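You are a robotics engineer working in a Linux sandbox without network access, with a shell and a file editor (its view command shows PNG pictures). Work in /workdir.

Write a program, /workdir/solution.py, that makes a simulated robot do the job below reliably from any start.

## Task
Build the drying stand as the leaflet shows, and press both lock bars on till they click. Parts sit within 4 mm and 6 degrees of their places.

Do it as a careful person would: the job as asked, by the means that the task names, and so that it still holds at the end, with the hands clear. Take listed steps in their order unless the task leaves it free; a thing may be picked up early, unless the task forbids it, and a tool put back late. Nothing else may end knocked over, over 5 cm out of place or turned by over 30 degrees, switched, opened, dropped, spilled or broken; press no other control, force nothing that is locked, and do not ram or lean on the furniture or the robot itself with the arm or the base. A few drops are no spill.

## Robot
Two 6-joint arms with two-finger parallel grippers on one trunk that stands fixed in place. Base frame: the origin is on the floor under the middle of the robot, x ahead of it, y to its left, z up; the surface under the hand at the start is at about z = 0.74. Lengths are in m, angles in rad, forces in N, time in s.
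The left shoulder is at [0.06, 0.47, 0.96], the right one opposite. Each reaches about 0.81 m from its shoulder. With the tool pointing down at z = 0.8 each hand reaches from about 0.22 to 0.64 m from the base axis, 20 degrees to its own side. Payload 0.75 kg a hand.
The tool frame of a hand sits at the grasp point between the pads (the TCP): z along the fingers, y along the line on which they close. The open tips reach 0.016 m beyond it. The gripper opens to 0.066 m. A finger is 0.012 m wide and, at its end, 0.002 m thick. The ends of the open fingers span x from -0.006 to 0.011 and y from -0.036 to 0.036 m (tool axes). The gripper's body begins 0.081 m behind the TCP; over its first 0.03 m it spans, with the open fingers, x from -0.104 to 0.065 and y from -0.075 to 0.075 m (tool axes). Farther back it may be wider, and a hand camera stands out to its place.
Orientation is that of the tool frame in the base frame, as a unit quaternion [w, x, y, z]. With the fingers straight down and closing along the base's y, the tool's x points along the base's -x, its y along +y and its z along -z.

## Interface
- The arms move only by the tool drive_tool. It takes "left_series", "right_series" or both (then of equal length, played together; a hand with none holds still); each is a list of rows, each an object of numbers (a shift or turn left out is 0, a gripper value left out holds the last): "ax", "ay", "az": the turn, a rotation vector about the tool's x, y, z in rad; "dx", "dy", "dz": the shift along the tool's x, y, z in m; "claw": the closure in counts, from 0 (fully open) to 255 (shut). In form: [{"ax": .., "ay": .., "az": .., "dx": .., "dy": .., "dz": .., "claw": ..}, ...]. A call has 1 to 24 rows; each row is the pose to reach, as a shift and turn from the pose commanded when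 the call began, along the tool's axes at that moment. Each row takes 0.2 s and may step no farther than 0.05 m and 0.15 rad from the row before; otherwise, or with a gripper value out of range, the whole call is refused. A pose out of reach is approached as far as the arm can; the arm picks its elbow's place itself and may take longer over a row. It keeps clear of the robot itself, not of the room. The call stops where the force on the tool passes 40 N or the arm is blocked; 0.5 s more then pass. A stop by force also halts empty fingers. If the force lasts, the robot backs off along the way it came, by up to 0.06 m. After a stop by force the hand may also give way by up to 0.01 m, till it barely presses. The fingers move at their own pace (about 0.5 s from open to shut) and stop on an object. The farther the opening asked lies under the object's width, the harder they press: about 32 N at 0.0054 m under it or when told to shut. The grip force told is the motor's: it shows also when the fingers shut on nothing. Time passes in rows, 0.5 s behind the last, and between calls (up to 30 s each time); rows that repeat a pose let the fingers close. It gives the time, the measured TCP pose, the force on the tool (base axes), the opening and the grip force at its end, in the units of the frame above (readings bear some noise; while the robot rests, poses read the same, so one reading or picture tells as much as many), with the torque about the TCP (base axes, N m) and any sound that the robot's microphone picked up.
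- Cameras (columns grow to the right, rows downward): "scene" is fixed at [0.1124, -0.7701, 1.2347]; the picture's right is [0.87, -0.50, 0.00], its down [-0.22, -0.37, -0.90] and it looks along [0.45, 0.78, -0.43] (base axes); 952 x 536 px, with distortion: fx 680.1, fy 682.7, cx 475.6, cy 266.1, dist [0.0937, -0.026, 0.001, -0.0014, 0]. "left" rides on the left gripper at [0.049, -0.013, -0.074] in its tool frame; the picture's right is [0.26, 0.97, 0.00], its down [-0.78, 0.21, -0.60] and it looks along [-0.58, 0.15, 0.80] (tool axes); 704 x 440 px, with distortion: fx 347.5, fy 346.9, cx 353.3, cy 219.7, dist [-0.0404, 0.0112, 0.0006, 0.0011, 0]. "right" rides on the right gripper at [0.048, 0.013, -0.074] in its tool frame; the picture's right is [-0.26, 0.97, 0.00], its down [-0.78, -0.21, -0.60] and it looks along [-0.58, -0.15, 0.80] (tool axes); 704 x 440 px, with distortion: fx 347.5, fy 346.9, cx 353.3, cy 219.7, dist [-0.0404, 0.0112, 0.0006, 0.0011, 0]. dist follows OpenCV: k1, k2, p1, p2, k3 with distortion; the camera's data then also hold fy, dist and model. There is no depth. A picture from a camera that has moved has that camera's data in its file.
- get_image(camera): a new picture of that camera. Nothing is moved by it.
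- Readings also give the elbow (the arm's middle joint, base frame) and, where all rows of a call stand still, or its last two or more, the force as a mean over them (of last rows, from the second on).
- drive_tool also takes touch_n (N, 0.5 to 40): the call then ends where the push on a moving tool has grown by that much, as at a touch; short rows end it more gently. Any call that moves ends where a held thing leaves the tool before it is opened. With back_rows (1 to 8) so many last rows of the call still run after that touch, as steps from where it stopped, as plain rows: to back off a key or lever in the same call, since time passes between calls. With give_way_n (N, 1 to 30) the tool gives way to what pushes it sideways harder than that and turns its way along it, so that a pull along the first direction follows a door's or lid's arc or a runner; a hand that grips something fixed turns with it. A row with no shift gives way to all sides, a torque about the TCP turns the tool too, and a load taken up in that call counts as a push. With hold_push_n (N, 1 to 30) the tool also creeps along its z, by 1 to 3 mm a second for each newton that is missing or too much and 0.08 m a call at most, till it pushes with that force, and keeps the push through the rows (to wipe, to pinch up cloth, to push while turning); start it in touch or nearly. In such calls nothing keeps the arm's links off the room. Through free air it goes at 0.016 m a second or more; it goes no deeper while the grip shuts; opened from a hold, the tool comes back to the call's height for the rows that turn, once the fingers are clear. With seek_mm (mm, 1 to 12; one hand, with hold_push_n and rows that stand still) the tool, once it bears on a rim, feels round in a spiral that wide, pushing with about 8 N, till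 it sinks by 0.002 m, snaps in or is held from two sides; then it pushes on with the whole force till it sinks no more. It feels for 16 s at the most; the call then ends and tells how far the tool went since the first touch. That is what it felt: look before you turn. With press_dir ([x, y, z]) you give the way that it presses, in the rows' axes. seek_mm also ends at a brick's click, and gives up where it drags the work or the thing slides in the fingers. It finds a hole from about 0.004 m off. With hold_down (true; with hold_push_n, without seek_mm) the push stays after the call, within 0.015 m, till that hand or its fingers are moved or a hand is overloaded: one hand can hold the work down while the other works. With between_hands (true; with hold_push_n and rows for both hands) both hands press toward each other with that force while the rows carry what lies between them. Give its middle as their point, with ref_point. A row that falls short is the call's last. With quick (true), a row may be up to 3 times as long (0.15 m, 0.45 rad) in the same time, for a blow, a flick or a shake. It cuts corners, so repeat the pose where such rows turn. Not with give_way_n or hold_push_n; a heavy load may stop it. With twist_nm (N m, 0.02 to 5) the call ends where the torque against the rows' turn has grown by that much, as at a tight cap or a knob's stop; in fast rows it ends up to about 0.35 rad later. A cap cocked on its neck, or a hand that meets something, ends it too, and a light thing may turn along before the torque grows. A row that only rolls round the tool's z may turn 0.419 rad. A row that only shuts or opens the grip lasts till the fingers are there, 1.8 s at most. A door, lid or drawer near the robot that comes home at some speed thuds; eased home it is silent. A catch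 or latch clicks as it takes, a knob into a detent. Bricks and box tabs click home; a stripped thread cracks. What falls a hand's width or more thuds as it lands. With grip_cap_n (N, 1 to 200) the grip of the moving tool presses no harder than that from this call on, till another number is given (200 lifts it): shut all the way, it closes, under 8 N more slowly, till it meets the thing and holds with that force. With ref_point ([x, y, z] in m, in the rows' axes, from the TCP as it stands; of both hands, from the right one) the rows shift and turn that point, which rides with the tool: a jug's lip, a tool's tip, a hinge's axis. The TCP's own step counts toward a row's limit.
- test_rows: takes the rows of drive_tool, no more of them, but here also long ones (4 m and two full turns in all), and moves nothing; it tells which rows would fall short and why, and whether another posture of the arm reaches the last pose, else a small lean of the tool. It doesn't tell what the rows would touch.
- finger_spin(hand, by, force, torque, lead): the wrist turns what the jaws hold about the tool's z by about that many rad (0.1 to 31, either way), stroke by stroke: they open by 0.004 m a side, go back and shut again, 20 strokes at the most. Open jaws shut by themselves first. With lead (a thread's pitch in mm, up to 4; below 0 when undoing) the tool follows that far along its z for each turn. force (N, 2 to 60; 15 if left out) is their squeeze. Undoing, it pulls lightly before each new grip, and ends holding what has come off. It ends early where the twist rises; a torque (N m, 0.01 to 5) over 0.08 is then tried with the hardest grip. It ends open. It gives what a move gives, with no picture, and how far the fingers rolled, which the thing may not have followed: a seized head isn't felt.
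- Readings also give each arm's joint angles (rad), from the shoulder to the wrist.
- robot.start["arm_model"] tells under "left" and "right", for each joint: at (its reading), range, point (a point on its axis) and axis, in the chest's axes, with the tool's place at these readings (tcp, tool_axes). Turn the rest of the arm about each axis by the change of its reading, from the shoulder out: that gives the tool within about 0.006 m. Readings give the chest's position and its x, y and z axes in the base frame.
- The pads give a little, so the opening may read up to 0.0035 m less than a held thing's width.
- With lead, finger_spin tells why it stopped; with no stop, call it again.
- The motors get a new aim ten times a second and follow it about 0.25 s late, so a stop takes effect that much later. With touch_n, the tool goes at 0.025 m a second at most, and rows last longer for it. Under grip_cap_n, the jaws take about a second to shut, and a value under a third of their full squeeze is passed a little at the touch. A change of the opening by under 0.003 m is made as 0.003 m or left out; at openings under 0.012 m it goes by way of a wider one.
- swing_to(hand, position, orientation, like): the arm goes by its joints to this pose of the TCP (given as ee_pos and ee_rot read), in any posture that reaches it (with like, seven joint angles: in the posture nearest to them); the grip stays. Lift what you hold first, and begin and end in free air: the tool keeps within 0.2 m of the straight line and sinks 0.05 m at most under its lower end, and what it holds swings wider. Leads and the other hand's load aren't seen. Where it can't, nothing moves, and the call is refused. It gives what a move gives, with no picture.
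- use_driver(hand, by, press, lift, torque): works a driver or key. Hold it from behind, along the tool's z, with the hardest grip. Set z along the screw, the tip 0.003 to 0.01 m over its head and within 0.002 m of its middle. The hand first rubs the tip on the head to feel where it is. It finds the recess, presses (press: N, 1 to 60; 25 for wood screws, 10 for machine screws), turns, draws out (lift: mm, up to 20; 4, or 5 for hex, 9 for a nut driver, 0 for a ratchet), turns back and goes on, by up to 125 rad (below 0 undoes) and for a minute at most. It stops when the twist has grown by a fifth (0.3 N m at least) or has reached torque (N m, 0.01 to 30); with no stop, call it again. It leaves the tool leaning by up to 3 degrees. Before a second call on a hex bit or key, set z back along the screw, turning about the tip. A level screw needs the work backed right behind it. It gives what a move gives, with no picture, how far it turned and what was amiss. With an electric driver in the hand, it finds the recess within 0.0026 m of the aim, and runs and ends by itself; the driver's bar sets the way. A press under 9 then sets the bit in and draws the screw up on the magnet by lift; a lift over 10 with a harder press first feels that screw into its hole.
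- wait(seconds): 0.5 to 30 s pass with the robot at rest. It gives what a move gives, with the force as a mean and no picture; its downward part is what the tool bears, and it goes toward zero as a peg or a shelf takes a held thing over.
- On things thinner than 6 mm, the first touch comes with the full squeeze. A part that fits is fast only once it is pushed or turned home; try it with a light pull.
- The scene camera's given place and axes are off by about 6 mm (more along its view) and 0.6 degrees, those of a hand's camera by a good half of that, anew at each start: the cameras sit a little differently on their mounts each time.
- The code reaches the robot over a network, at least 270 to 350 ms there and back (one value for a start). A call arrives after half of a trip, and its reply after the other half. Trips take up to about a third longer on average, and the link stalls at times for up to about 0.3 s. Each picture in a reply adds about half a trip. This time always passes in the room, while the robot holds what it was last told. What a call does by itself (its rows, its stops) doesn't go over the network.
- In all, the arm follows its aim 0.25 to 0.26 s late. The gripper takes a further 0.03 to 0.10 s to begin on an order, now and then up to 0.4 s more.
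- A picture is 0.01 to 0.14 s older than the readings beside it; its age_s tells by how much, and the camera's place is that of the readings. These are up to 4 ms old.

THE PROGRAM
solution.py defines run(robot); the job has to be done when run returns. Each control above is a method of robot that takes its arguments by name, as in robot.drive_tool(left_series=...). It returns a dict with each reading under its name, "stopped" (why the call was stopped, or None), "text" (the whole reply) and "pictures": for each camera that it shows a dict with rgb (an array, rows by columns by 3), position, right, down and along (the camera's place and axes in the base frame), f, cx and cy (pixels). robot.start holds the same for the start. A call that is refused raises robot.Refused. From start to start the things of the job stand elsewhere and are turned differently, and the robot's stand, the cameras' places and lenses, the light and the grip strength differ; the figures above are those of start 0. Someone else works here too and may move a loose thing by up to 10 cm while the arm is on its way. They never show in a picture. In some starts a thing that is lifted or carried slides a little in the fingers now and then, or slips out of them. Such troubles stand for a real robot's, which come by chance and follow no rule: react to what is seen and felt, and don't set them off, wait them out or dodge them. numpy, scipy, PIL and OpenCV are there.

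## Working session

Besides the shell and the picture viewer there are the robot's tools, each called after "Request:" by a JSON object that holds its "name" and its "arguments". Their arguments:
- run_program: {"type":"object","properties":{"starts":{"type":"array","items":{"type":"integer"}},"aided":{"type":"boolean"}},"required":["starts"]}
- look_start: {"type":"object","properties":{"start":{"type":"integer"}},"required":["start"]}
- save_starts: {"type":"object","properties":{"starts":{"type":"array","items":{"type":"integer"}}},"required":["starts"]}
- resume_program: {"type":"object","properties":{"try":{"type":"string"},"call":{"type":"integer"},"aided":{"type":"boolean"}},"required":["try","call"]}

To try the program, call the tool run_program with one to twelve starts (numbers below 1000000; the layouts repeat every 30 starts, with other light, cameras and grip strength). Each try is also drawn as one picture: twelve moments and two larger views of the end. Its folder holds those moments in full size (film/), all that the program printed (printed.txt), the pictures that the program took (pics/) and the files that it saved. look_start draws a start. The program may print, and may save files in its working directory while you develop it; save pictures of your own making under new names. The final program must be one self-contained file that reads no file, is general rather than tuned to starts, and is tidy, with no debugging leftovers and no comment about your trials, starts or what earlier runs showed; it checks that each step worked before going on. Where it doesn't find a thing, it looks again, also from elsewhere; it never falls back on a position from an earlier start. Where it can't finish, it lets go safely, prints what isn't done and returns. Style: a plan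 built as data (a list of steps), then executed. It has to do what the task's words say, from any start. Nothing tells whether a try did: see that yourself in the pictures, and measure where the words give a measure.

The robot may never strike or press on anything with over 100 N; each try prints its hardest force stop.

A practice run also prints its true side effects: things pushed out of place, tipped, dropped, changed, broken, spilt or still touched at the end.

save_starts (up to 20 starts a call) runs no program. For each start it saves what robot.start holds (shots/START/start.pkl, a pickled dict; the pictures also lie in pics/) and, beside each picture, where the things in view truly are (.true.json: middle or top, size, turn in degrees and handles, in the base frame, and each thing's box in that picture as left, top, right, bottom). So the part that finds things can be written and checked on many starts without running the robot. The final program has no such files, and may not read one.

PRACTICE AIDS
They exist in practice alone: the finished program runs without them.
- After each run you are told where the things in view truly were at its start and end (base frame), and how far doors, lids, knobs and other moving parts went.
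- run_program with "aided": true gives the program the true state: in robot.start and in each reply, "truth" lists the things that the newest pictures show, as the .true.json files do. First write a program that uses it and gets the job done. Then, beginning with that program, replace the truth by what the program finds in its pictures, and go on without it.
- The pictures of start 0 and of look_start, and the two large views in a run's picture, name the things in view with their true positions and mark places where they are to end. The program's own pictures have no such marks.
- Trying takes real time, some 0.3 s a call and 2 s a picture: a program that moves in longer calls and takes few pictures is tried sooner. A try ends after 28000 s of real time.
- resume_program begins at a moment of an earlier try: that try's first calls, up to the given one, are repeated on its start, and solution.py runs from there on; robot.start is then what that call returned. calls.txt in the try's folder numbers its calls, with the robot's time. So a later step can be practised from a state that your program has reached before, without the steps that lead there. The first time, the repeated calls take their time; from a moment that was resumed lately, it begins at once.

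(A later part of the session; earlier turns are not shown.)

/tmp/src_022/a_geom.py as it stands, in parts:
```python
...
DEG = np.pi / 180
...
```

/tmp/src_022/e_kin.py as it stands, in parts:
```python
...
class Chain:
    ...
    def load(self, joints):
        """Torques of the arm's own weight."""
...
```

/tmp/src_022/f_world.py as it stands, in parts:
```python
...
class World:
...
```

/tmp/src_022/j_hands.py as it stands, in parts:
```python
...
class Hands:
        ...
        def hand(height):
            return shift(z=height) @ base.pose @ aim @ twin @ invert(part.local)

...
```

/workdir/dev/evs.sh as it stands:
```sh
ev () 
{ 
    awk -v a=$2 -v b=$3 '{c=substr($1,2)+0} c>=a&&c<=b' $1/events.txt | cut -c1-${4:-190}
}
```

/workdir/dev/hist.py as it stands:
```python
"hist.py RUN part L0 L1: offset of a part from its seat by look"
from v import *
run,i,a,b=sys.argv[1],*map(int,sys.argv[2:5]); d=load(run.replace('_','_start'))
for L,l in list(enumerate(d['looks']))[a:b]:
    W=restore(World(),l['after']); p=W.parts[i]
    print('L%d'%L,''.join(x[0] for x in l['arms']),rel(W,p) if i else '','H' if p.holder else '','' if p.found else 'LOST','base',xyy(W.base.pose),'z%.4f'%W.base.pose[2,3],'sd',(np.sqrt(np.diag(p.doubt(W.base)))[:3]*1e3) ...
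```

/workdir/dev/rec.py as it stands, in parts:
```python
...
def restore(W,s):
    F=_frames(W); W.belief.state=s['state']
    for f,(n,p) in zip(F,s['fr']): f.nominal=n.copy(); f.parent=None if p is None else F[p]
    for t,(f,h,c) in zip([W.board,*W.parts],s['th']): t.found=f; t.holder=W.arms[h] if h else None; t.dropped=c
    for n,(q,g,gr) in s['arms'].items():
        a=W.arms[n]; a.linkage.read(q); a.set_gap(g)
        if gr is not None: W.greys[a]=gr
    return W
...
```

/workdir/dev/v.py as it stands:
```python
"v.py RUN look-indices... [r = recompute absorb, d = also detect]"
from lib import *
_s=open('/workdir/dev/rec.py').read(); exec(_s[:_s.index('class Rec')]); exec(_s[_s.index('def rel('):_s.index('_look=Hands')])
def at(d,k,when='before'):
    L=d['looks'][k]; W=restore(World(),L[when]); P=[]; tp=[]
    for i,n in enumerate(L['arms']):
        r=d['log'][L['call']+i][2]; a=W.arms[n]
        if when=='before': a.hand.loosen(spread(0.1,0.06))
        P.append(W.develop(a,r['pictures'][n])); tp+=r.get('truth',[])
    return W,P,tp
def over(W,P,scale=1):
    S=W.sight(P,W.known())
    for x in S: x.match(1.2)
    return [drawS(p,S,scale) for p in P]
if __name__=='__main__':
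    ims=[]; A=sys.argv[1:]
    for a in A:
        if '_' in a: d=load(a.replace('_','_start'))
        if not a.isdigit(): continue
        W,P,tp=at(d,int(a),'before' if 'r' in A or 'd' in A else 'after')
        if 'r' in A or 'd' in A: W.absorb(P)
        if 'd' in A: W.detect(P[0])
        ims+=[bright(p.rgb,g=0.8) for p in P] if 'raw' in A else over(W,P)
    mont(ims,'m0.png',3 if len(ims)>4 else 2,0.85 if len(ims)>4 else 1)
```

View /workdir/runs/022_start171/film.png

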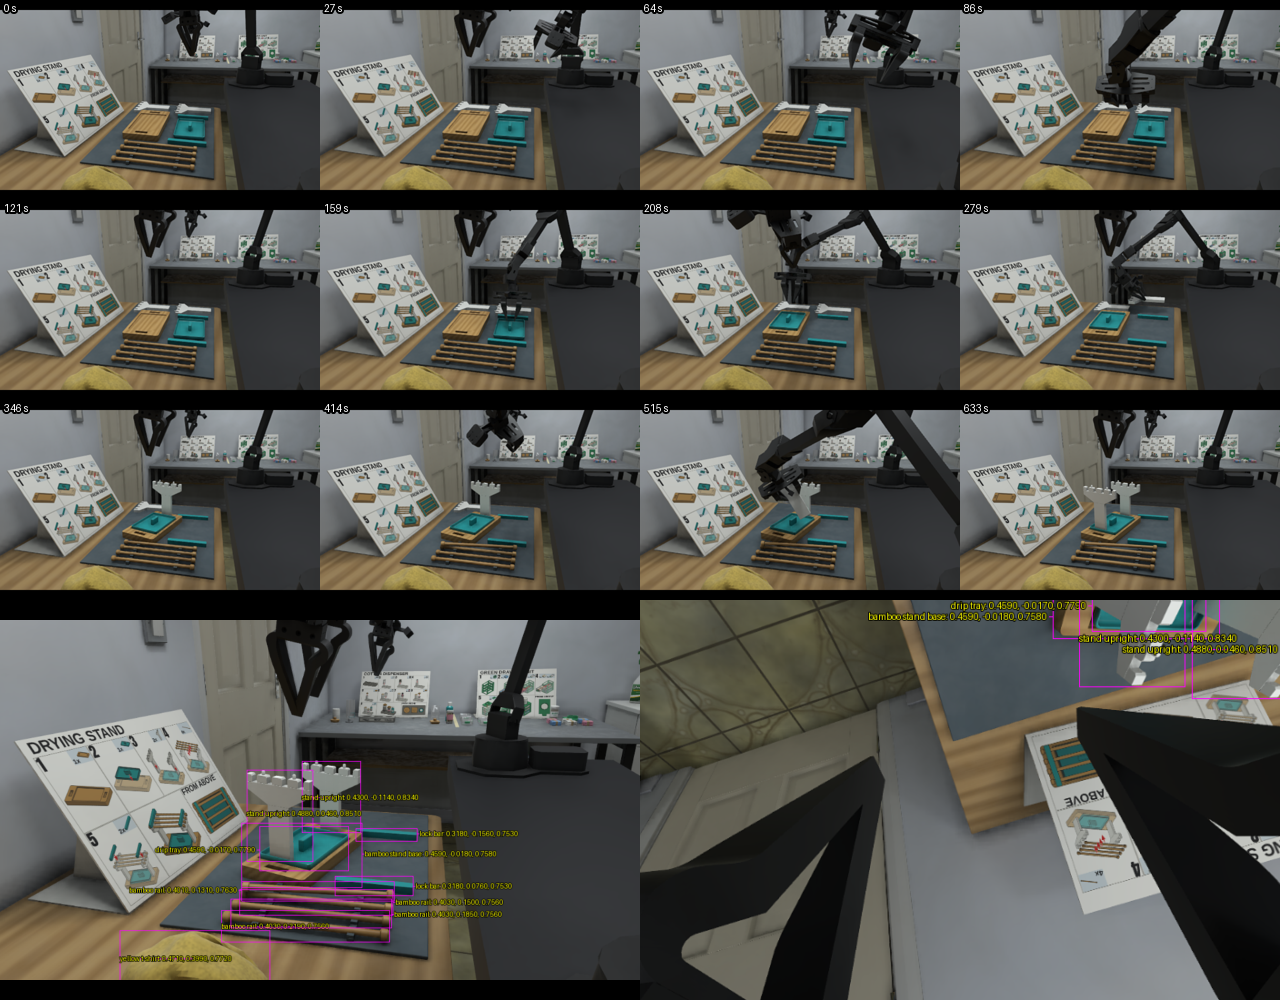

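```bash
cd /workdir/dev; . ./evs.sh; ev ../runs/022_start171 104 215 175; python hist.py 022_171 1 33 71 | cut -c1-100
```

```text
c104 L34 t279     glide err [-1.6 -0.2 -0.2] F [ 0. -1. -3.] gap 43.2 upr[-109.2 210.8 53.0|70.1 -68.8 68.7]
c104 L34 t279 insert right [-0.1    0.     0.006]
c106 L34 t286 watch left  
c110 L34 t293   look r+l 1.8s bas0:0.35/225 tra1:0.30/203 upr2:0.28/321 bar4:0.00/32 rai6:0.52/62 rai7:0.48/75 rai8:0.49/81 rai9:0.44/59 upr[-4.9 1.0 49.2|-0.2 1.7 0.2]
c111 L35 t298     glide err [-0.1 -0.2 -1. ] F [ 5.  2. -2.] gap 43.0 upr[-0.4 0.2 25.0|0.1 0.1 0.3]
c113 L35 t298   look r+l 1.6s bas0:0.44/217 tra1:0.40/224 upr2:0.26/395 bar4:0.00/31 rai6:0.54/66 rai7:0.46/72 rai8:0.42/80 rai9:0.26/27 upr[-1.8 -0.8 25.9|0.2 0.4 -0.0]
c114 L36 t302     glide err [ 0.4 -1.3 -1.1] F [ 2.  1. -3.] gap 43.0 upr[-1.7 -0.6 19.4|-0.0 0.3 0.1]
c115 L36 t304     glide err [ 1.  -1.  -0.5] F [-3. -2. -1.] gap 43.0 upr[-1.3 -0.9 20.0|0.2 0.3 -0.1]
c116 L36 t305     glide err [ 1.1 -0.9 -0.4] F [ 1. -1. -2.] gap 43.0 upr[-1.3 -1.1 20.0|0.1 0.3 -0.2]
c117 L36 t307     glide err [ 0.7 -0.8 -0.4] F [ 5.  0. -1.] gap 43.0 upr[-1.0 -0.8 20.1|0.0 0.2 0.0]
c118 L36 t309     glide err [-0.3 -1.1  0.3] F [-0. -0. -1.] gap 43.0 upr[-1.2 -0.5 12.3|-0.4 0.1 0.1]
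c120 L36 t309   look r+l 1.3s bas0:0.47/230 tra1:0.42/237 upr2:0.23/414 upr3:0.55/96 bar4:0.00/32 rai6:0.55/30 rai9:0.27/20 upr[-0.7 0.1 13.5|-0.4 -0.5 -0.3]
c121 L37 t313     glide err [ 1.1  2.2 10.6] F [-4. -4. 16.] gap 43.0 upr[3.9 -0.9 10.8|0.2 -1.0 -0.7]
c121 L37 t313 open_fingers right 0.056
c123 L37 t316 back_off right
c124 L37 t319     glide err [0.4 1.1 0.4] F [ 4.  0. -1.] gap 55.9 
c126 L37 t319   look r+l 1.6s bas0:0.49/199 tra1:0.42/223 upr2:0.23/461 bar4:0.00/32 rai6:0.34/104 rai7:0.36/121 rai8:0.44/99 rai9:0.22/98  LOST:upright LOST:rail
c131 L38 t336   look r 0.4s bas0:0.10/234  LOST:base LOST:tray LOST:upright LOST:rail
c135 L39 t348   look l 0.4s   LOST:base LOST:tray LOST:upright LOST:rail
c135 L40 t348   FOUND base[ 42. -62.  -0.] rail[-12. 183.   7.]
c138 L40 t357   look r 0.5s bas0:0.48/193  LOST:tray LOST:upright
c138 L41 t357   FOUND tray[ 33. -73.  18.] upright[   3. -168.    6.]
c138 L41 t357 inspect 
c138 L41 t357 examine 2
c140 L41 t361   look r 0.8s rai8:0.54/106 
c143 L42 t372   look l 1.3s tra1:0.36/103 upr2:0.10/206 upr3:0.26/116 bar4:0.14/95 bar5:0.05/46 rai9:0.10/40  LOST:upright LOST:bar
c143 L43 t372 grasp right tray#1 cost 0.2 lean 25 roll 0
c144 L43 t378 STOP stopped in row 18 (right hand): the force on the tool passed its limit at 51 N (the readings are from after the stop); the commanded pose is now the measure
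c145 L43 t379 TROUBLE the right arm was stopped in row 18 (right hand): the force on the tool passed its limit at 51 N (the readings are from after the stop); the commanded po
c145 L43 t379 inspect 
c145 L43 t379 examine 2
c148 L43 t387   look l 1.1s bas0:0.16/354 upr3:0.09/141 bar5:0.09/108 rai7:0.54/74 rai8:0.10/115  LOST:base LOST:tray LOST:upright LOST:upright LOST:bar LOST
c151 L44 t397   look r 0.5s rai6:0.00/93 rai7:0.01/109 rai9:0.00/97  LOST:base LOST:tray LOST:upright LOST:upright LOST:bar LOST
c154 L45 t407   look l 0.1s   LOST:base LOST:tray LOST:upright LOST:upright LOST:bar LOST
c156 L46 t410   look l 0.1s   LOST:base LOST:tray LOST:upright LOST:upright LOST:bar LOST
c158 L47 t414   look l 0.1s   LOST:base LOST:tray LOST:upright LOST:upright LOST:bar LOST
c160 L48 t419   look l 0.1s   LOST:base LOST:tray LOST:upright LOST:upright LOST:bar LOST
c162 L49 t423   look l 0.1s   LOST:base LOST:tray LOST:upright LOST:upright LOST:bar LOST
c162 L50 t423   FOUND base rail rail rail
c164 L50 t430   look l 0.5s bas0:0.54/235 rai7:0.28/125  LOST:tray LOST:upright LOST:upright LOST:bar LOST:bar LOST:
c164 L51 t430   FOUND tray upright bar bar rail rail
c167 L51 t441   look r 0.7s rai6:0.43/34  LOST:upright
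c167 L52 t441   FOUND upright[  17. -302.    7.]
c167 L52 t441 grasp right upright#3 cost 2.8 lean 1 roll 1
c169 L52 t449   look r 0.2s  
c170 L53 t452     glide err [-0.9 -0.6  1.3] F [-7. -3. -1.] gap 55.9 
c171 L53 t452   look r 0.1s  
c172 L54 t455     glide err [0.2 1.1 0.4] F [ 2.  2. -2.] gap 55.9 
c173 L54 t456     glide err [-0.7  0.6  0.5] F [ 1.  0. -3.] gap 48.0 
c175 L54 t460     glide err [-0.1  0.2 -1.5] F [ 9.  4. -3.] gap 43.2 upr[-127.0 -45.3 15.9|82.0 -61.0 80.5]
c176 L54 t462     glide err [-1.  0. -1.] F [ 2.  0. -2.] gap 43.2 upr[-127.2 -45.1 66.2|81.9 -60.9 80.8]
c176 L54 t462 lay_down right [ 0.301 -0.123  0.752]
c179 L54 t471   look r 0.8s upr3:0.83/153 rai7:0.46/59 upr[-38.3 123.0 41.7|-12.8 89.2 13.2]
c180 L55 t475     glide err [0.7 1.4 1.4] F [ 2.  5. -2.] gap 43.2 upr[-35.9 121.2 2.9|-118.5 -17.4 -117.7]
c180 L55 t475 open_fingers right 0.056
c182 L55 t478 back_off right
c183 L55 t481     glide err [0.5 0.3 0. ] F [ 2.  6. -1.] gap 56.2 
c184 L55 t481   look r 1.0s rai7:0.40/105 rai8:0.52/104 rai9:0.38/94 
c184 L56 t481 grasp left upright#3 cost 1.5 lean 40 roll -0
c187 L56 t494   look l 0.6s bas0:0.20/68 rai9:0.18/29  LOST:base LOST:tray LOST:upright
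c188 L57 t497     glide err [-1.2  1.  -1.9] F [-0.  0. -0.] gap 55.9 
c189 L57 t497   look l 0.2s   LOST:base LOST:tray LOST:upright
c190 L58 t500     glide err [-0.7  0.9 -2.4] F [-1.  1. -2.] gap 55.9 
c191 L58 t501     glide err [ 0.1  0.6 -1.7] F [-0.  1. -2.] gap 48.0 
c192 L58 t503     glide err [0.9 0.3 0.1] F [ 2. -2. -0.] gap 48.0 
c194 L58 t507     glide err [-1.1  1.6 -2.9] F [ 2. -2. -3.] gap 43.0 upr[-32.5 126.5 11.9|-118.9 -16.3 -118.2]
c195 L58 t509     glide err [ 0.9 -0.4 -0.5] F [ 2. -2. -1.] gap 43.0 upr[-2.4 132.8 52.7|-119.3 -16.6 -118.0]
c195 L58 t509 insert left [0.1   0.    0.006]
c197 L58 t518 watch right  
c200 L58 t523   look l+r 1.2s upr3:0.33/379 bar4:0.04/81 rai6:0.30/54 rai7:0.31/96 rai8:0.51/117 rai9:0.53/90 upr[0.4 -1.5 44.7|-0.1 -0.6 -0.0] LOST:base LOST:tray LOST:uprigh
c201 L59 t527     glide err [-0.3 -0.  -1.3] F [ 6. -4. -2.] gap 43.0 upr[0.9 0.2 24.6|-0.0 -0.5 -0.3]
c203 L59 t527   look l+r 0.9s upr3:0.25/490 rai6:0.33/52 rai7:0.31/99 rai8:0.47/118 upr[1.8 0.4 24.8|0.1 -0.9 -0.4] LOST:base LOST:tray LOST:upright LOST:bar
c204 L60 t531     glide err [-0.5  0.5 -1.3] F [-7.  4. -2.] gap 43.0 upr[0.9 0.9 19.2|0.2 -0.3 -0.0]
c205 L60 t532     glide err [-0.  -0.4  2.2] F [-4.  2. -1.] gap 43.0 upr[-0.1 -0.2 22.7|-0.0 -0.1 -0.3]
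c206 L60 t534     glide err [-0.1 -0.2 -3.4] F [-2.  1. -3.] gap 43.0 upr[0.5 0.8 8.5|0.5 -0.4 0.0]
c208 L60 t534   look l+r 1.0s upr3:0.25/532 rai6:0.38/51 rai7:0.33/101 rai8:0.49/117 upr[2.4 0.5 9.3|0.5 -1.5 0.0] LOST:base LOST:tray LOST:upright LOST:bar
c209 L61 t538     glide err [-1.5  0.7 -8. ] F [-11.   7.   3.] gap 43.0 upr[1.2 3.4 -8.1|0.9 -0.7 -0.6]
c209 L61 t538 open_fingers left 0.056
c211 L61 t541 back_off left
c212 L61 t544     glide err [ 1.6 -0.6 -0.1] F [12. -5. -1.] gap 55.9 
c214 L61 t544   look l+r 0.9s upr3:0.29/590 rai6:0.33/51 rai7:0.34/100 rai8:0.48/116  LOST:base LOST:tray LOST:upright LOST:bar
L33 r tra[-0.4 -0.4 -1.5|0.6 0.5 -0.1]   base (0.483 -0.056 88) z0.7462 sd [0.2 0.1 0.2]
L34 rl tra[-0.4 -0.4 -1.5|0.6 0.5 -0.1]   base (0.483 -0.056 88) z0.7463 sd [0.2 0.1 0.2]
L35 rl tra[-0.4 -0.4 -1.5|0.6 0.5 -0.1]   base (0.483 -0.055 88) z0.7464 sd [0.2 0.1 0.2]
L36 rl tra[-0.4 -0.5 -1.5|0.6 0.5 -0.1]   base (0.483 -0.055 88) z0.7464 sd [0.2 0.1 0.2]
L37 rl tra[-0.4 -0.5 -1.5|0.6 0.5 -0.1]   base (0.482 -0.053 88) z0.7464 sd [0.2 0.1 0.2]
L38 r tra[-0.4 -0.5 -1.5|0.6 0.5 -0.1]  LOST base (0.483 -0.053 88) z0.7464 sd [0.2 0.1 0.2]
L39 l tra[-0.4 -0.5 -1.5|0.6 0.5 -0.1]  LOST base (0.483 -0.053 88) z0.7463 sd [0.2 0.1 0.2]
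L40 r tra[-0.4 -0.5 -1.5|0.6 0.5 -0.1]  LOST base (0.461 -0.028 70) z0.7464 sd [0.2 0.1 0.2]
L41 r tra[-6.5 0.6 -0.7|-0.2 -0.9 -0.0]   base (0.461 -0.029 70) z0.7452 sd [0.7 0.3 0.8]
L42 l tra[-6.5 0.4 -0.7|-0.2 -0.9 0.0]   base (0.460 -0.028 70) z0.7446 sd [0.7 0.3 0.8]
L43 l tra[-6.5 0.4 -0.6|-0.2 -0.9 0.0]  LOST base (0.460 -0.028 70) z0.7445 sd [1.2 1.1 0.9]
L44 r tra[-6.5 0.4 -0.6|-0.2 -0.9 0.0]  LOST base (0.460 -0.028 70) z0.7445 sd [1.2 1.1 0.9]
L45 l tra[-6.6 0.4 -0.6|-0.2 -0.9 0.0]  LOST base (0.460 -0.028 70) z0.7444 sd [1.2 1.1 0.9]
L46 l tra[-6.6 0.4 -0.6|-0.2 -0.9 0.0]  LOST base (0.460 -0.028 70) z0.7444 sd [1.2 1.1 0.9]
L47 l tra[-6.6 0.4 -0.6|-0.2 -0.9 0.0]  LOST base (0.460 -0.028 70) z0.7444 sd [1.2 1.1 0.9]
L48 l tra[-6.6 0.4 -0.6|-0.2 -0.9 0.0]  LOST base (0.460 -0.028 70) z0.7444 sd [1.2 1.1 0.9]
L49 l tra[-6.6 0.4 -0.6|-0.2 -0.9 0.0]  LOST base (0.460 -0.028 70) z0.7444 sd [1.2 1.1 0.9]
L50 l tra[-6.6 0.4 -0.6|-0.2 -0.9 -0.0]  LOST base (0.461 -0.008 71) z0.7456 sd [1.2 1.1 0.9]
L51 r tra[1.5 -0.3 -0.8|-0.2 0.1 -0.7]   base (0.461 -0.032 71) z0.7452 sd [0.5 0.5 0.6]
L52 r tra[1.5 -0.3 -0.8|-0.2 0.1 -0.6]   base (0.461 -0.032 71) z0.7452 sd [0.5 0.5 0.6]
L53 r tra[1.5 -0.3 -0.8|-0.2 0.1 -0.7]   base (0.461 -0.032 71) z0.7452 sd [0.5 0.5 0.6]
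L54 r tra[1.1 -0.3 -0.5|0.0 0.2 -0.3]   base (0.461 -0.032 71) z0.7457 sd [0.5 0.4 0.5]
L55 r tra[1.1 -0.3 -0.4|-0.2 0.1 -0.0]   base (0.461 -0.032 71) z0.7457 sd [0.5 0.4 0.5]
L56 l tra[1.4 -0.4 -0.5|-0.2 0.1 -0.1]  LOST base (0.461 -0.031 71) z0.7456 sd [0.5 0.4 0.5]
L57 l tra[1.4 -0.4 -0.6|-0.2 0.1 -0.1]  LOST base (0.461 -0.031 71) z0.7455 sd [0.5 0.4 0.5]
L58 lr tra[1.1 -0.4 -0.5|-0.2 0.1 -0.1]  LOST base (0.461 -0.031 71) z0.7455 sd [0.5 0.4 0.5]
L59 lr tra[1.1 -0.3 -0.5|-0.2 0.1 -0.1]  LOST base (0.461 -0.031 71) z0.7454 sd [0.5 0.4 0.5]
L60 lr tra[1.1 -0.3 -0.5|-0.2 0.1 -0.1]  LOST base (0.461 -0.031 71) z0.7455 sd [0.5 0.4 0.5]
L61 lr tra[1.1 -0.3 -0.5|-0.2 0.1 -0.1]  LOST base (0.461 -0.031 71) z0.7455 sd [0.5 0.4 0.5]
L62 r tra[1.1 -0.3 -0.5|-0.2 0.1 -0.1]  LOST base (0.461 -0.031 71) z0.7455 sd [0.5 0.4 0.5]
L63 l tra[17.1 -1.8 2.2|0.5 4.9 -1.0]  LOST base (0.466 -0.009 72) z0.7450 sd [1.9 0.8 2.6]
L64 l tra[19.5 -1.5 3.3|0.3 4.8 -0.5]  LOST base (0.466 -0.011 72) z0.7437 sd [1.8 0.6 2.5]
L65 l tra[19.6 -1.6 3.3|0.3 4.8 -0.5]  LOST base (0.465 -0.011 72) z0.7436 sd [1.8 0.6 2.5]
L66 l tra[4.1 -1.6 -1.2|1.0 0.7 -0.3]  LOST base (0.466 -0.010 72) z0.7434 sd [1.4 0.7 3.7]
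L67 l tra[4.1 -1.7 -0.6|0.9 0.7 -0.3]  LOST base (0.465 -0.011 72) z0.7433 sd [1.4 0.7 3.7]
L68 r tra[3.8 -1.2 -0.1|1.0 0.6 -0.3]  LOST base (0.466 -0.011 72) z0.7428 sd [1.4 0.7 3.7]
L69 r tra[-18.3 0.1 4.3|-0.6 0.2 -0.6]  LOST base (0.466 -0.011 72) z0.7432 sd [0.8 0.8 3. ]
L70 l tra[-18.0 -1.2 2.7|0.1 0.2 -0.7]  LOST base (0.466 -0.011 72) z0.7428 sd [1.3 1.5 3.4]
```

```bash
cd /workdir/dev; . ./evs.sh; ev ../runs/022_start171 0 95 175 | grep -v 'glide'; python - <<'E'
from v import *
d=load('022_start171')
for L,l in enumerate(d['looks'][:44]):
    if 'left' not in l['arms']: continue
    W=restore(World(),l['after']); a=W.arms['left']
    print(L,(a.linkage.errors/DEG).round(1),(W.belief.mean[a.root.block]*([1e3]*3+[1/DEG]*3)).round(1),(W.belief.mean[a.camera.block]*([1e3]*3+[1/DEG]*3)).round(1),(W.belief.mean[a.hand.block]*([1e3]*3+[1/DEG]*3)).round(1))
E
```

```text
c4 L0 t2   look l+r 0.2s   LOST:board LOST:base LOST:tray LOST:upright LOST:upright LO
c7 L1 t11   look l 0.1s   LOST:board LOST:base LOST:tray LOST:upright LOST:upright LO
c7 L2 t11   FOUND board[0. 0. 0.]
c10 L2 t20   look r 0.1s   LOST:base LOST:tray LOST:upright LOST:upright LOST:bar LOST
c10 L3 t20   FOUND base tray bar
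c12 L3 t27   look r 0.2s   LOST:upright LOST:upright LOST:bar LOST:rail LOST:rail LOST
c12 L4 t27   FOUND bar[-104.   25.   -0.] rail[-15.  68.   8.]
c15 L4 t37   look r 0.4s   LOST:upright LOST:upright LOST:rail LOST:rail LOST:rail
c15 L5 t37   FOUND rail[-19. 100.  11.] rail[-19. 133.  11.]
c18 L5 t49   look r 0.7s rai6:0.54/44 rai8:0.55/44  LOST:upright LOST:upright LOST:rail
c22 L6 t64   look l 0.4s   LOST:upright LOST:upright LOST:rail
c22 L7 t64   FOUND rail[-17. 167.   8.]
c24 L7 t70   look l 0.7s tra1:0.25/64 rai6:0.20/98  LOST:upright LOST:upright LOST:rail
c24 L8 t70   FOUND upright[  16. -269.    6.]
c26 L8 t78   look l 0.6s tra1:0.55/142  LOST:upright LOST:rail
c29 L9 t90   look l 0.8s bas0:0.29/66 tra1:0.31/107 upr2:0.12/29 bar4:0.19/33 rai7:0.52/151  LOST:upright LOST:rail
c31 L10 t96   look l 0.6s bas0:0.32/175  LOST:upright LOST:rail
c34 L11 t109   look l 0.8s bas0:0.22/90 bar5:0.22/33 rai7:0.03/170 rai8:0.03/166 rai9:0.03/166  LOST:base LOST:upright LOST:rail LOST:rail LOST:rail LOST:r
c36 L12 t115   look l 0.4s upr2:0.17/130 bar4:0.17/74  LOST:base LOST:upright LOST:upright LOST:bar LOST:rail LOST
c39 L13 t126   look r 0.2s tra1:0.29/84  LOST:base LOST:upright LOST:upright LOST:bar LOST:rail LOST
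c39 L14 t126   FOUND base rail rail rail rail
c41 L14 t131   look r 0.3s   LOST:upright LOST:upright LOST:bar
c41 L15 t131   FOUND upright[-181. -298.    1.] bar[-105. -208.   -0.]
c43 L15 t137   look r 0.4s   LOST:upright
c45 L16 t141   look r 0.5s rai9:0.48/60  LOST:upright
c47 L17 t146   look r 0.4s   LOST:upright
c49 L18 t150   look r 0.4s   LOST:upright
c49 L19 t150   FOUND upright[  16. -301.    4.]
c49 L19 t150 grasp right tray#1 cost 0.5 lean 25 roll -0
c51 L19 t155   look r 0.4s  
c53 L20 t159   look r 0.2s  
c58 L21 t169 insert right [0.    0.    0.019]
c59 L21 t171 watch left  
c63 L21 t180   look r+l 1.1s bas0:0.35/272 tra1:0.42/270 upr2:0.02/28 upr3:0.11/96 bar4:0.10/29 tra[0.2 -0.8 36.2|-0.5 0.3 -0.0] LOST:upright
c66 L22 t184   look r+l 0.9s bas0:0.40/295 tra1:0.39/268 upr2:0.11/50 bar4:0.14/60 tra[0.1 1.2 12.5|0.2 0.2 -0.1] LOST:upright
c71 L23 t191   look r+l 1.0s bas0:0.43/373 tra1:0.49/196 upr2:0.10/57 bar4:0.16/77 tra[-1.0 0.3 0.0|0.4 0.0 0.2] LOST:upright LOST:bar
c72 L24 t195 open_fingers right 0.026000000000000002
c74 L24 t197 back_off right
c77 L24 t200   look r+l 0.9s bas0:0.46/475 tra1:0.54/238 upr2:0.08/127  LOST:upright LOST:upright LOST:bar
c81 L25 t214   look r 0.1s   LOST:upright LOST:upright LOST:bar
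c81 L26 t214   FOUND bar[-106. -207.    0.]
c83 L26 t217   look r 0.1s   LOST:upright LOST:upright
c85 L27 t221   look r 0.1s   LOST:upright LOST:upright
c87 L28 t224   look r 0.1s   LOST:upright LOST:upright
c89 L29 t229   look r 0.4s rai9:0.50/59  LOST:upright LOST:upright
c91 L30 t233   look r 0.4s rai9:0.55/34  LOST:upright LOST:upright
c94 L31 t245   look r 0.4s bar5:0.52/8 rai9:0.48/38  LOST:upright LOST:upright
c94 L32 t245   FOUND upright[-183. -302.    3.] upright[  15. -301.    3.]
c94 L32 t245 grasp right upright#2 cost 0.6 lean 39 roll -1
0 [0. 0. 0. 0. 0. 0.] [0. 0. 0. 0. 0. 0.] [ 0.5  2.8 -2.9 -0.1 -0.1 -0. ] [0. 0. 0. 0. 0. 0.]
1 [0. 0. 0. 0. 0. 0.] [0. 0. 0. 0. 0. 0.] [ 0.7  2.8 -3.  -0.1 -0.2  0. ] [0. 0. 0. 0. 0. 0.]
6 [-1.2 -1.1 -0.9 -0.3  0.2 -2.3] [ -7.9   1.  -23.8   0.6   2.9   1.6] [ 0.8  2.8 -3.  -0.1 -0.2 -0. ] [-0.4  0.   0.1  0.1 -0.   0. ]
7 [-0.4  2.4 -2.3  0.7  0.8 -2.7] [ 3.5 15.3  0.8 -1.6  1.8  2.1] [ 0.9  2.6 -3.1 -0.3 -0.3 -0. ] [ 0.4  0.1 -1.1  0.2 -0.2  0.1]
8 [-0.9  4.  -4.   0.5  1.7 -2.9] [ 0.4 15.7  5.7 -2.5  2.4  2.3] [ 0.7  2.5 -3.1 -0.4 -0.2 -0. ] [ 0.5 -1.1  0.4 -0.   0.1 -0.2]
9 [-0.5  3.7 -3.9  0.5  1.4 -2.6] [ 2.7 18.1  2.8 -2.1  2.3  2.5] [ 0.8  2.5 -3.1 -0.4 -0.3 -0. ] [ 0.3  0.2  0.7 -0.1  0.2  0.3]
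10 [-0.4  3.1 -3.7  0.6  1.3 -2.7] [ 2.5 16.9 -3.5 -1.8  2.7  0.5] [ 0.8  2.6 -3.2 -0.3 -0.3 -0. ] [ 1.3  1.8 -1.4 -0.4  0.1  0.1]
11 [-0.5  3.  -3.7  0.6  1.2 -2.6] [ 1.3 16.2 -3.7 -1.8  2.7  0.4] [ 0.8  2.6 -3.2 -0.3 -0.3 -0. ] [-0.1 -0.  -0.2  0.1 -0.  -0.1]
12 [-0.5  3.1 -3.7  0.5  1.2 -2.6] [ 0.8 16.2 -3.6 -1.8  2.6  0.4] [ 0.8  2.6 -3.2 -0.3 -0.3 -0. ] [-0.3  0.3 -0.1  0.1 -0.1 -0.1]
21 [-0.5  3.2 -3.7  0.5  1.3 -2.6] [ 1.7 16.2 -3.8 -1.8  2.4  0.7] [ 0.9  2.6 -3.3 -0.3 -0.3 -0. ] [-0.   0.   0.1  0.   0.  -0. ]
22 [-0.5  3.2 -3.7  0.5  1.3 -2.7] [ 1.5 15.9 -3.4 -1.9  2.4  0.8] [ 0.8  2.6 -3.3 -0.3 -0.3 -0. ] [-0.1  0.2 -0.  -0.1  0.1 -0.1]
23 [-0.6  3.2 -3.7  0.5  1.3 -2.8] [ 1.6 15.6 -2.7 -1.9  2.4  0.9] [ 0.8  2.7 -3.3 -0.3 -0.3 -0. ] [-0.   0.4 -0.4  0.1  0.2 -0.2]
24 [-0.6  3.2 -3.7  0.5  1.3 -2.9] [ 1.6 15.5 -2.7 -1.9  2.4  0.9] [ 0.8  2.7 -3.3 -0.3 -0.3 -0. ] [ 0.1  0.4 -0.5  0.1  0.3 -0.2]
34 [-0.4  3.1 -3.5  0.4  1.3 -3. ] [ 3.9 15.3 -2.5 -2.   2.4  1.2] [ 0.8  2.7 -3.3 -0.3 -0.2 -0. ] [ 0.7 -0.9  0.6  0.1  0.2 -0.1]
35 [-0.5  3.  -3.4  0.4  1.3 -3.1] [ 3.5 14.5 -2.8 -2.   2.5  1.1] [ 0.8  2.7 -3.3 -0.3 -0.2 -0. ] [ 0.8 -1.4  1.   0.1  0.2  0. ]
36 [-0.5  3.  -3.5  0.4  1.2 -3.1] [ 3.4 14.7 -2.1 -2.   2.5  1.1] [ 0.8  2.7 -3.3 -0.3 -0.2 -0. ] [ 0.7 -1.2  1.4  0.1  0.2  0. ]
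37 [-0.5  3.1 -3.5  0.4  1.2 -3.1] [ 3.6 14.8 -1.7 -2.   2.5  1.1] [ 0.8  2.7 -3.3 -0.3 -0.2 -0. ] [ 0.8 -1.1  1.5  0.2  0.3  0. ]
39 [-0.2  2.9 -3.4  0.5  1.3 -3.2] [ 6.6 16.6 -4.1 -1.8  2.7  1.5] [ 0.8  2.8 -3.3 -0.2 -0.2 -0. ] [ 1.3 -0.5  1.   0.1  0.7  0.1]
42 [-0.3  2.9 -3.6  0.6  1.2 -3.1] [ 5.5 17.4 -4.7 -1.7  2.9  1.3] [ 0.9  2.8 -3.3 -0.2 -0.3 -0. ] [ 0.4 -0.6  1.2  0.4  0.4 -0.4]
43 [-0.2  2.8 -3.6  0.6  1.2 -3.1] [ 5.7 17.3 -4.7 -1.8  2.9  1.4] [ 0.9  2.8 -3.3 -0.2 -0.3 -0. ] [ 0.5 -0.6  1.4  0.2  0.3 -0.2]
```

```bash
cd /workdir/dev; python v.py 022_171 1 5 6 7 8 9
```

```text
(no output)
```

View /workdir/dev/m0.png

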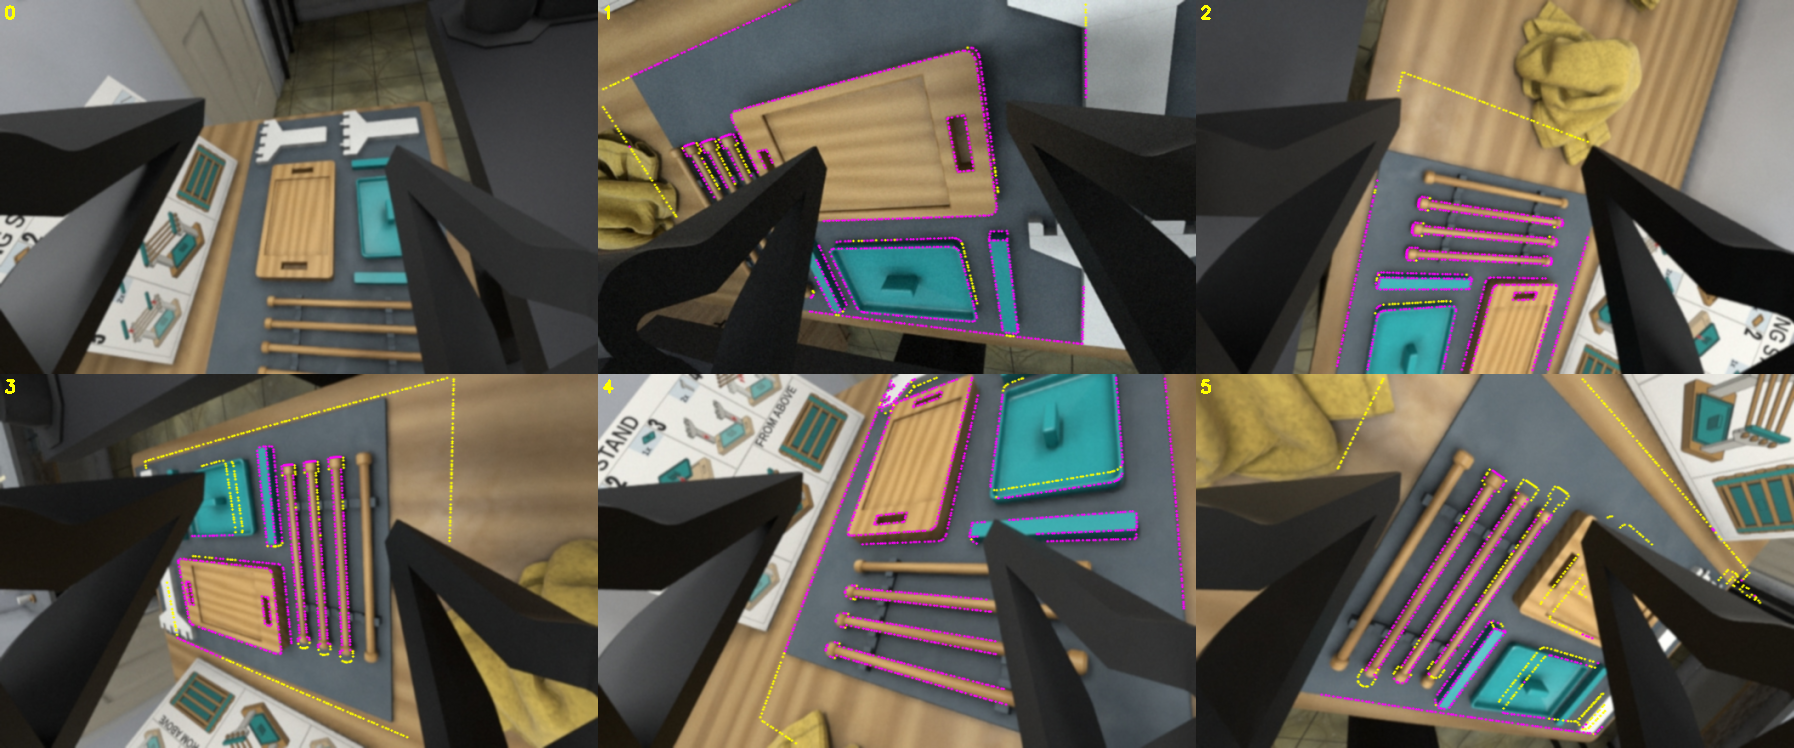

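```bash
cd /workdir/dev; . ./evs.sh; ev ../runs/022_start167 0 235 165 | grep -v 'glide\|back_off\|open_fingers' | cut -c1-150
```

```text
c4 L0 t2   look l+r 0.2s   LOST:board LOST:base LOST:tray LOST:upright LOST:upright LO
c7 L1 t11   look l 0.1s   LOST:board LOST:base LOST:tray LOST:upright LOST:upright LO
c7 L2 t11   FOUND board[0. 0. 0.]
c10 L2 t20   look r 0.1s   LOST:base LOST:tray LOST:upright LOST:upright LOST:bar LOST
c10 L3 t20   FOUND base[ 61. -91.   0.] bar[-104. -207.   -0.]
c12 L3 t27   look r 0.2s   LOST:tray LOST:upright LOST:upright LOST:bar LOST:rail LOST
c12 L4 t27   FOUND tray bar rail rail
c14 L4 t35   look r 0.5s   LOST:upright LOST:upright LOST:rail LOST:rail
c14 L5 t35   FOUND rail[-17. 176.   8.]
c18 L5 t50   look r 0.4s   LOST:upright LOST:upright LOST:rail
c22 L6 t68   look l 0.5s   LOST:upright LOST:upright LOST:rail
c22 L7 t68   FOUND rail[ -7. 200.   8.]
c25 L7 t78   look l 0.5s   LOST:upright LOST:upright
c27 L8 t84   look l 0.9s bas0:0.30/70 rai6:0.24/115 rai7:0.50/151 rai8:0.05/166 rai9:0.38/174  LOST:upright LOST:upright LOST:rail LOST:rail
c30 L9 t95   look l 0.6s bas0:0.16/140 rai7:0.54/159 rai9:0.13/134  LOST:base LOST:upright LOST:upright LOST:rail LOST:rail LOS
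c33 L10 t105   look l 0.3s tra1:0.46/115  LOST:base LOST:upright LOST:upright LOST:rail LOST:rail LOS
c33 L11 t105   FOUND base[ 61. -71.  -1.]
c36 L11 t116   look l 0.4s tra1:0.41/30  LOST:upright LOST:upright LOST:rail LOST:rail LOST:rail
c36 L12 t116   FOUND rail[-12. 170.   7.] rail[-12.  68.   7.]
c38 L12 t122   look l 0.6s bas0:0.24/153 tra1:0.20/101 rai8:0.10/121  LOST:base LOST:tray LOST:upright LOST:upright LOST:rail LOS
c40 L13 t126   look l 0.2s   LOST:base LOST:tray LOST:upright LOST:upright LOST:rail LOS
c42 L14 t129   look l 0.1s   LOST:base LOST:tray LOST:upright LOST:upright LOST:rail LOS
c46 L15 t143   look r 0.3s rai6:0.37/37 rai7:0.02/30  LOST:base LOST:tray LOST:upright LOST:upright LOST:rail LOS
c46 L16 t143   FOUND base tray upright upright rail
c50 L16 t160   look l 0.7s bas0:0.20/111 tra1:0.22/103 bar4:0.36/27 rai7:0.13/128  LOST:base LOST:tray LOST:rail LOST:rail
c52 L17 t164   look l 0.6s upr2:0.18/89 upr3:0.20/86 bar4:0.17/56 rai8:0.40/68  LOST:base LOST:tray LOST:upright LOST:upright LOST:rail LOS
c55 L18 t174   look r 0.2s bar5:0.31/39  LOST:base LOST:tray LOST:upright LOST:upright LOST:rail LOS
c55 L19 t174   FOUND base tray upright upright rail rail
c55 L19 t174 grasp right tray#1 cost 0.6 lean 25 roll -0
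c57 L19 t180   look r 0.2s  
c59 L20 t184   look r 0.1s  
c64 L21 t193 insert right [0.    0.    0.019]
c65 L21 t196 watch left  
c68 L21 t200   look r+l 0.8s tra1:0.57/280 bar5:0.16/84 tra[2.0 -1.4 34.9|-0.0 0.5 0.4] LOST:bar
c71 L22 t204   look r+l 0.7s tra1:0.63/277 tra[1.0 -0.4 12.0|0.3 0.5 -0.2] LOST:bar
c75 L23 t209   look r+l 0.8s tra1:0.83/171 upr2:0.54/44 tra[9.3 0.3 -0.1|-0.3 -1.3 -0.3] LOST:bar
c81 L24 t218   look r+l 1.1s upr3:0.54/135 rai8:0.42/15  LOST:bar
c84 L25 t231   look l 0.8s bas0:0.23/144 upr2:0.10/73 upr3:0.21/104 rai7:0.10/116 rai8:0.34/56 rai9:0.07/110  LOST:base LOST:tray LOST:upright LOST:up
c86 L26 t235   look l 0.2s rai8:0.33/34  LOST:base LOST:tray LOST:upright LOST:upright LOST:bar LOST
c88 L27 t239   look l 0.2s   LOST:base LOST:tray LOST:upright LOST:upright LOST:bar LOST
c88 L28 t239   FOUND base tray upright upright
c90 L28 t248   look l 0.5s rai6:0.28/61 rai8:0.04/90  LOST:bar LOST:rail LOST:rail LOST:rail
c90 L29 t248   FOUND bar[-95.  42.  -0.]
c92 L29 t253   look l 0.3s   LOST:rail LOST:rail LOST:rail
c92 L30 t253   FOUND rail[-16. 166.   6.]
c95 L30 t262   look l 0.3s bar4:0.50/33 rai7:0.04/124  LOST:rail LOST:rail LOST:rail
c97 L31 t268   look l 0.3s   LOST:rail LOST:rail LOST:rail
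c97 L32 t268   FOUND rail rail rail
c97 L32 t268 inspect 
c97 L32 t268 examine 2
c99 L32 t273   look l 0.7s bas0:0.43/354 
c102 L33 t285   look l 0.6s bas0:0.23/281 upr2:0.14/87 upr3:0.24/170 bar4:0.11/25 rai8:0.21/61  LOST:base LOST:tray LOST:upright LOST:upright LOST:rai
c104 L34 t289   look l 0.3s bar5:0.11/49  LOST:base LOST:tray LOST:upright LOST:upright LOST:rail
c108 L35 t302   look l 0.3s   LOST:base LOST:tray LOST:upright LOST:upright LOST:rail
c108 L36 t302   FOUND base tray upright upright
c110 L36 t307   look l 0.5s   LOST:rail
c112 L37 t310   look l 0.5s   LOST:rail
c114 L38 t315   look l 0.4s   LOST:rail
c116 L39 t322   look l 0.5s rai6:0.16/71  LOST:rail LOST:rail
c116 L40 t322   FOUND rail[-20. 198.   8.] rail[119. -68.  25.]
c116 L40 t322 tow right base#0 cost 10.9 lean 18 roll -1
c118 L40 t361 grasp right base#0 cost 10.9 lean 18 roll -1
c121 L40 t369   look r 0.7s upr2:0.07/174  LOST:upright
c121 L41 t369 TROUBLE the base is not where it was
c121 L41 t369 tow right base#0 cost 8.8 lean 18 roll -0
c121 L41 t369 grasp right base#0 cost 8.8 lean 18 roll -0
c123 L41 t401   look r 0.3s   LOST:upright
c125 L42 t404   look r 0.2s   LOST:upright
c135 L43 t424 examine 1
c139 L43 t436   look l 1.0s bas0:0.43/302 tra1:0.48/169 upr3:0.32/68 rai8:0.13/132  LOST:upright LOST:rail
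c141 L44 t447   look l 0.3s bas0:0.06/35  LOST:upright LOST:rail
c143 L45 t452   look l 0.4s upr3:0.04/27  LOST:upright LOST:rail
c146 L46 t464   look r 0.6s rai7:0.00/25  LOST:upright LOST:rail
c146 L47 t464   FOUND upright[-179. -301.    6.] rail[-21.  67.   8.]
c146 L47 t464 grasp right upright#2 cost 0.7 lean 40 roll -1
c148 L47 t472   look r 0.3s  
c150 L48 t475   look r 0.3s upr3:0.39/18 
c155 L49 t486 insert right [-0.1    0.     0.006]
c157 L49 t494 watch left  
c160 L49 t499   look r+l 1.7s bas0:0.47/224 upr2:0.52/317 upr3:0.37/81 rai6:0.45/87 rai7:0.41/50 rai8:0.54/92 upr[21.7 4.1 47.7|0.6 -7.2 0.5]
c163 L50 t503   look r+l 1.6s bas0:0.54/236 upr2:0.43/344 rai6:0.47/16 rai7:0.28/22 rai8:0.47/87 upr[0.4 0.6 24.5|-0.4 -0.4 -0.1]
c170 L51 t514   look r+l 1.8s bas0:0.55/229 upr2:0.40/327 upr3:0.42/91 rai7:0.14/17 rai9:0.53/48 upr[2.4 -0.8 14.4|-0.0 -0.5 -0.4]
c176 L52 t524   look r+l 1.9s bas0:0.43/233 tra1:0.49/248 upr2:0.17/416 rai7:0.30/34 rai8:0.54/74  LOST:upright
c179 L53 t535   look l 0.5s bas0:0.24/203  LOST:base LOST:tray LOST:upright
c182 L54 t546   look r 0.3s   LOST:base LOST:tray LOST:upright
c182 L55 t546   FOUND base[ 48. -71.  -0.] tray[ 46. -72.  19.]
c184 L55 t553   look r 0.7s bas0:0.53/130 tra1:0.54/58 rai7:0.05/13  LOST:upright
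c184 L56 t553   FOUND upright[  12. -249.   22.]
c184 L56 t553 grasp right upright#2 cost 1.3 lean 4 roll 1
c186 L56 t561   look r 0.9s rai6:0.35/77 rai7:0.04/76 rai9:0.50/84  LOST:rail
c188 L57 t565   look r 0.6s upr3:0.47/53  LOST:rail
c193 L58 t575 insert right [-0.1    0.     0.006]
c195 L58 t583 watch left  
c198 L58 t588   look r+l 1.3s upr2:0.53/313 upr3:0.32/82 upr[2.2 -0.1 53.8|0.4 -7.0 0.2] LOST:rail
c201 L59 t592   look r+l 1.5s upr2:0.38/357 upr3:0.20/47 rai6:0.52/48 upr[-1.2 1.3 23.7|0.7 1.3 0.6] LOST:rail
c205 L60 t598   look r+l 1.6s upr2:0.38/360 upr3:0.09/34 rai6:0.51/59 upr[1.8 0.1 11.9|-0.3 -0.5 0.0] LOST:rail
c211 L61 t608   look r+l 1.0s upr2:0.35/445 upr3:0.18/20 rai6:0.54/44 rai9:0.52/14  LOST:rail
c211 L62 t608 inspect 
c211 L62 t608 examine 2
c215 L62 t621   look l 0.8s bas0:0.16/223 upr3:0.20/135 bar4:0.08/75 rai8:0.16/123  LOST:base LOST:tray LOST:upright LOST:upright LOST:bar LOST
c218 L63 t632   look r 0.3s bar5:0.13/27 rai6:0.33/52  LOST:base LOST:tray LOST:upright LOST:upright LOST:bar LOST
c222 L64 t644   look l 0.2s   LOST:base LOST:tray LOST:upright LOST:upright LOST:bar LOST
c222 L65 t644   FOUND base tray upright bar
c226 L65 t660   look r 0.3s bar5:0.26/34 rai6:0.33/19  LOST:upright LOST:rail LOST:rail
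c228 L66 t665   look r 0.2s rai6:0.47/35  LOST:upright LOST:rail LOST:rail
c228 L67 t665   FOUND rail[-19. 168.   7.]
c231 L67 t674   look r 0.4s rai6:0.26/45  LOST:upright LOST:rail
c231 L68 t674   FOUND upright[  19. -305.    4.]
c231 L68 t674 grasp right upright#3 cost 2.3 lean -1 roll -2
c233 L68 t683   look r 0.2s   LOST:rail
c235 L69 t686   look r 0.1s   LOST:rail
```

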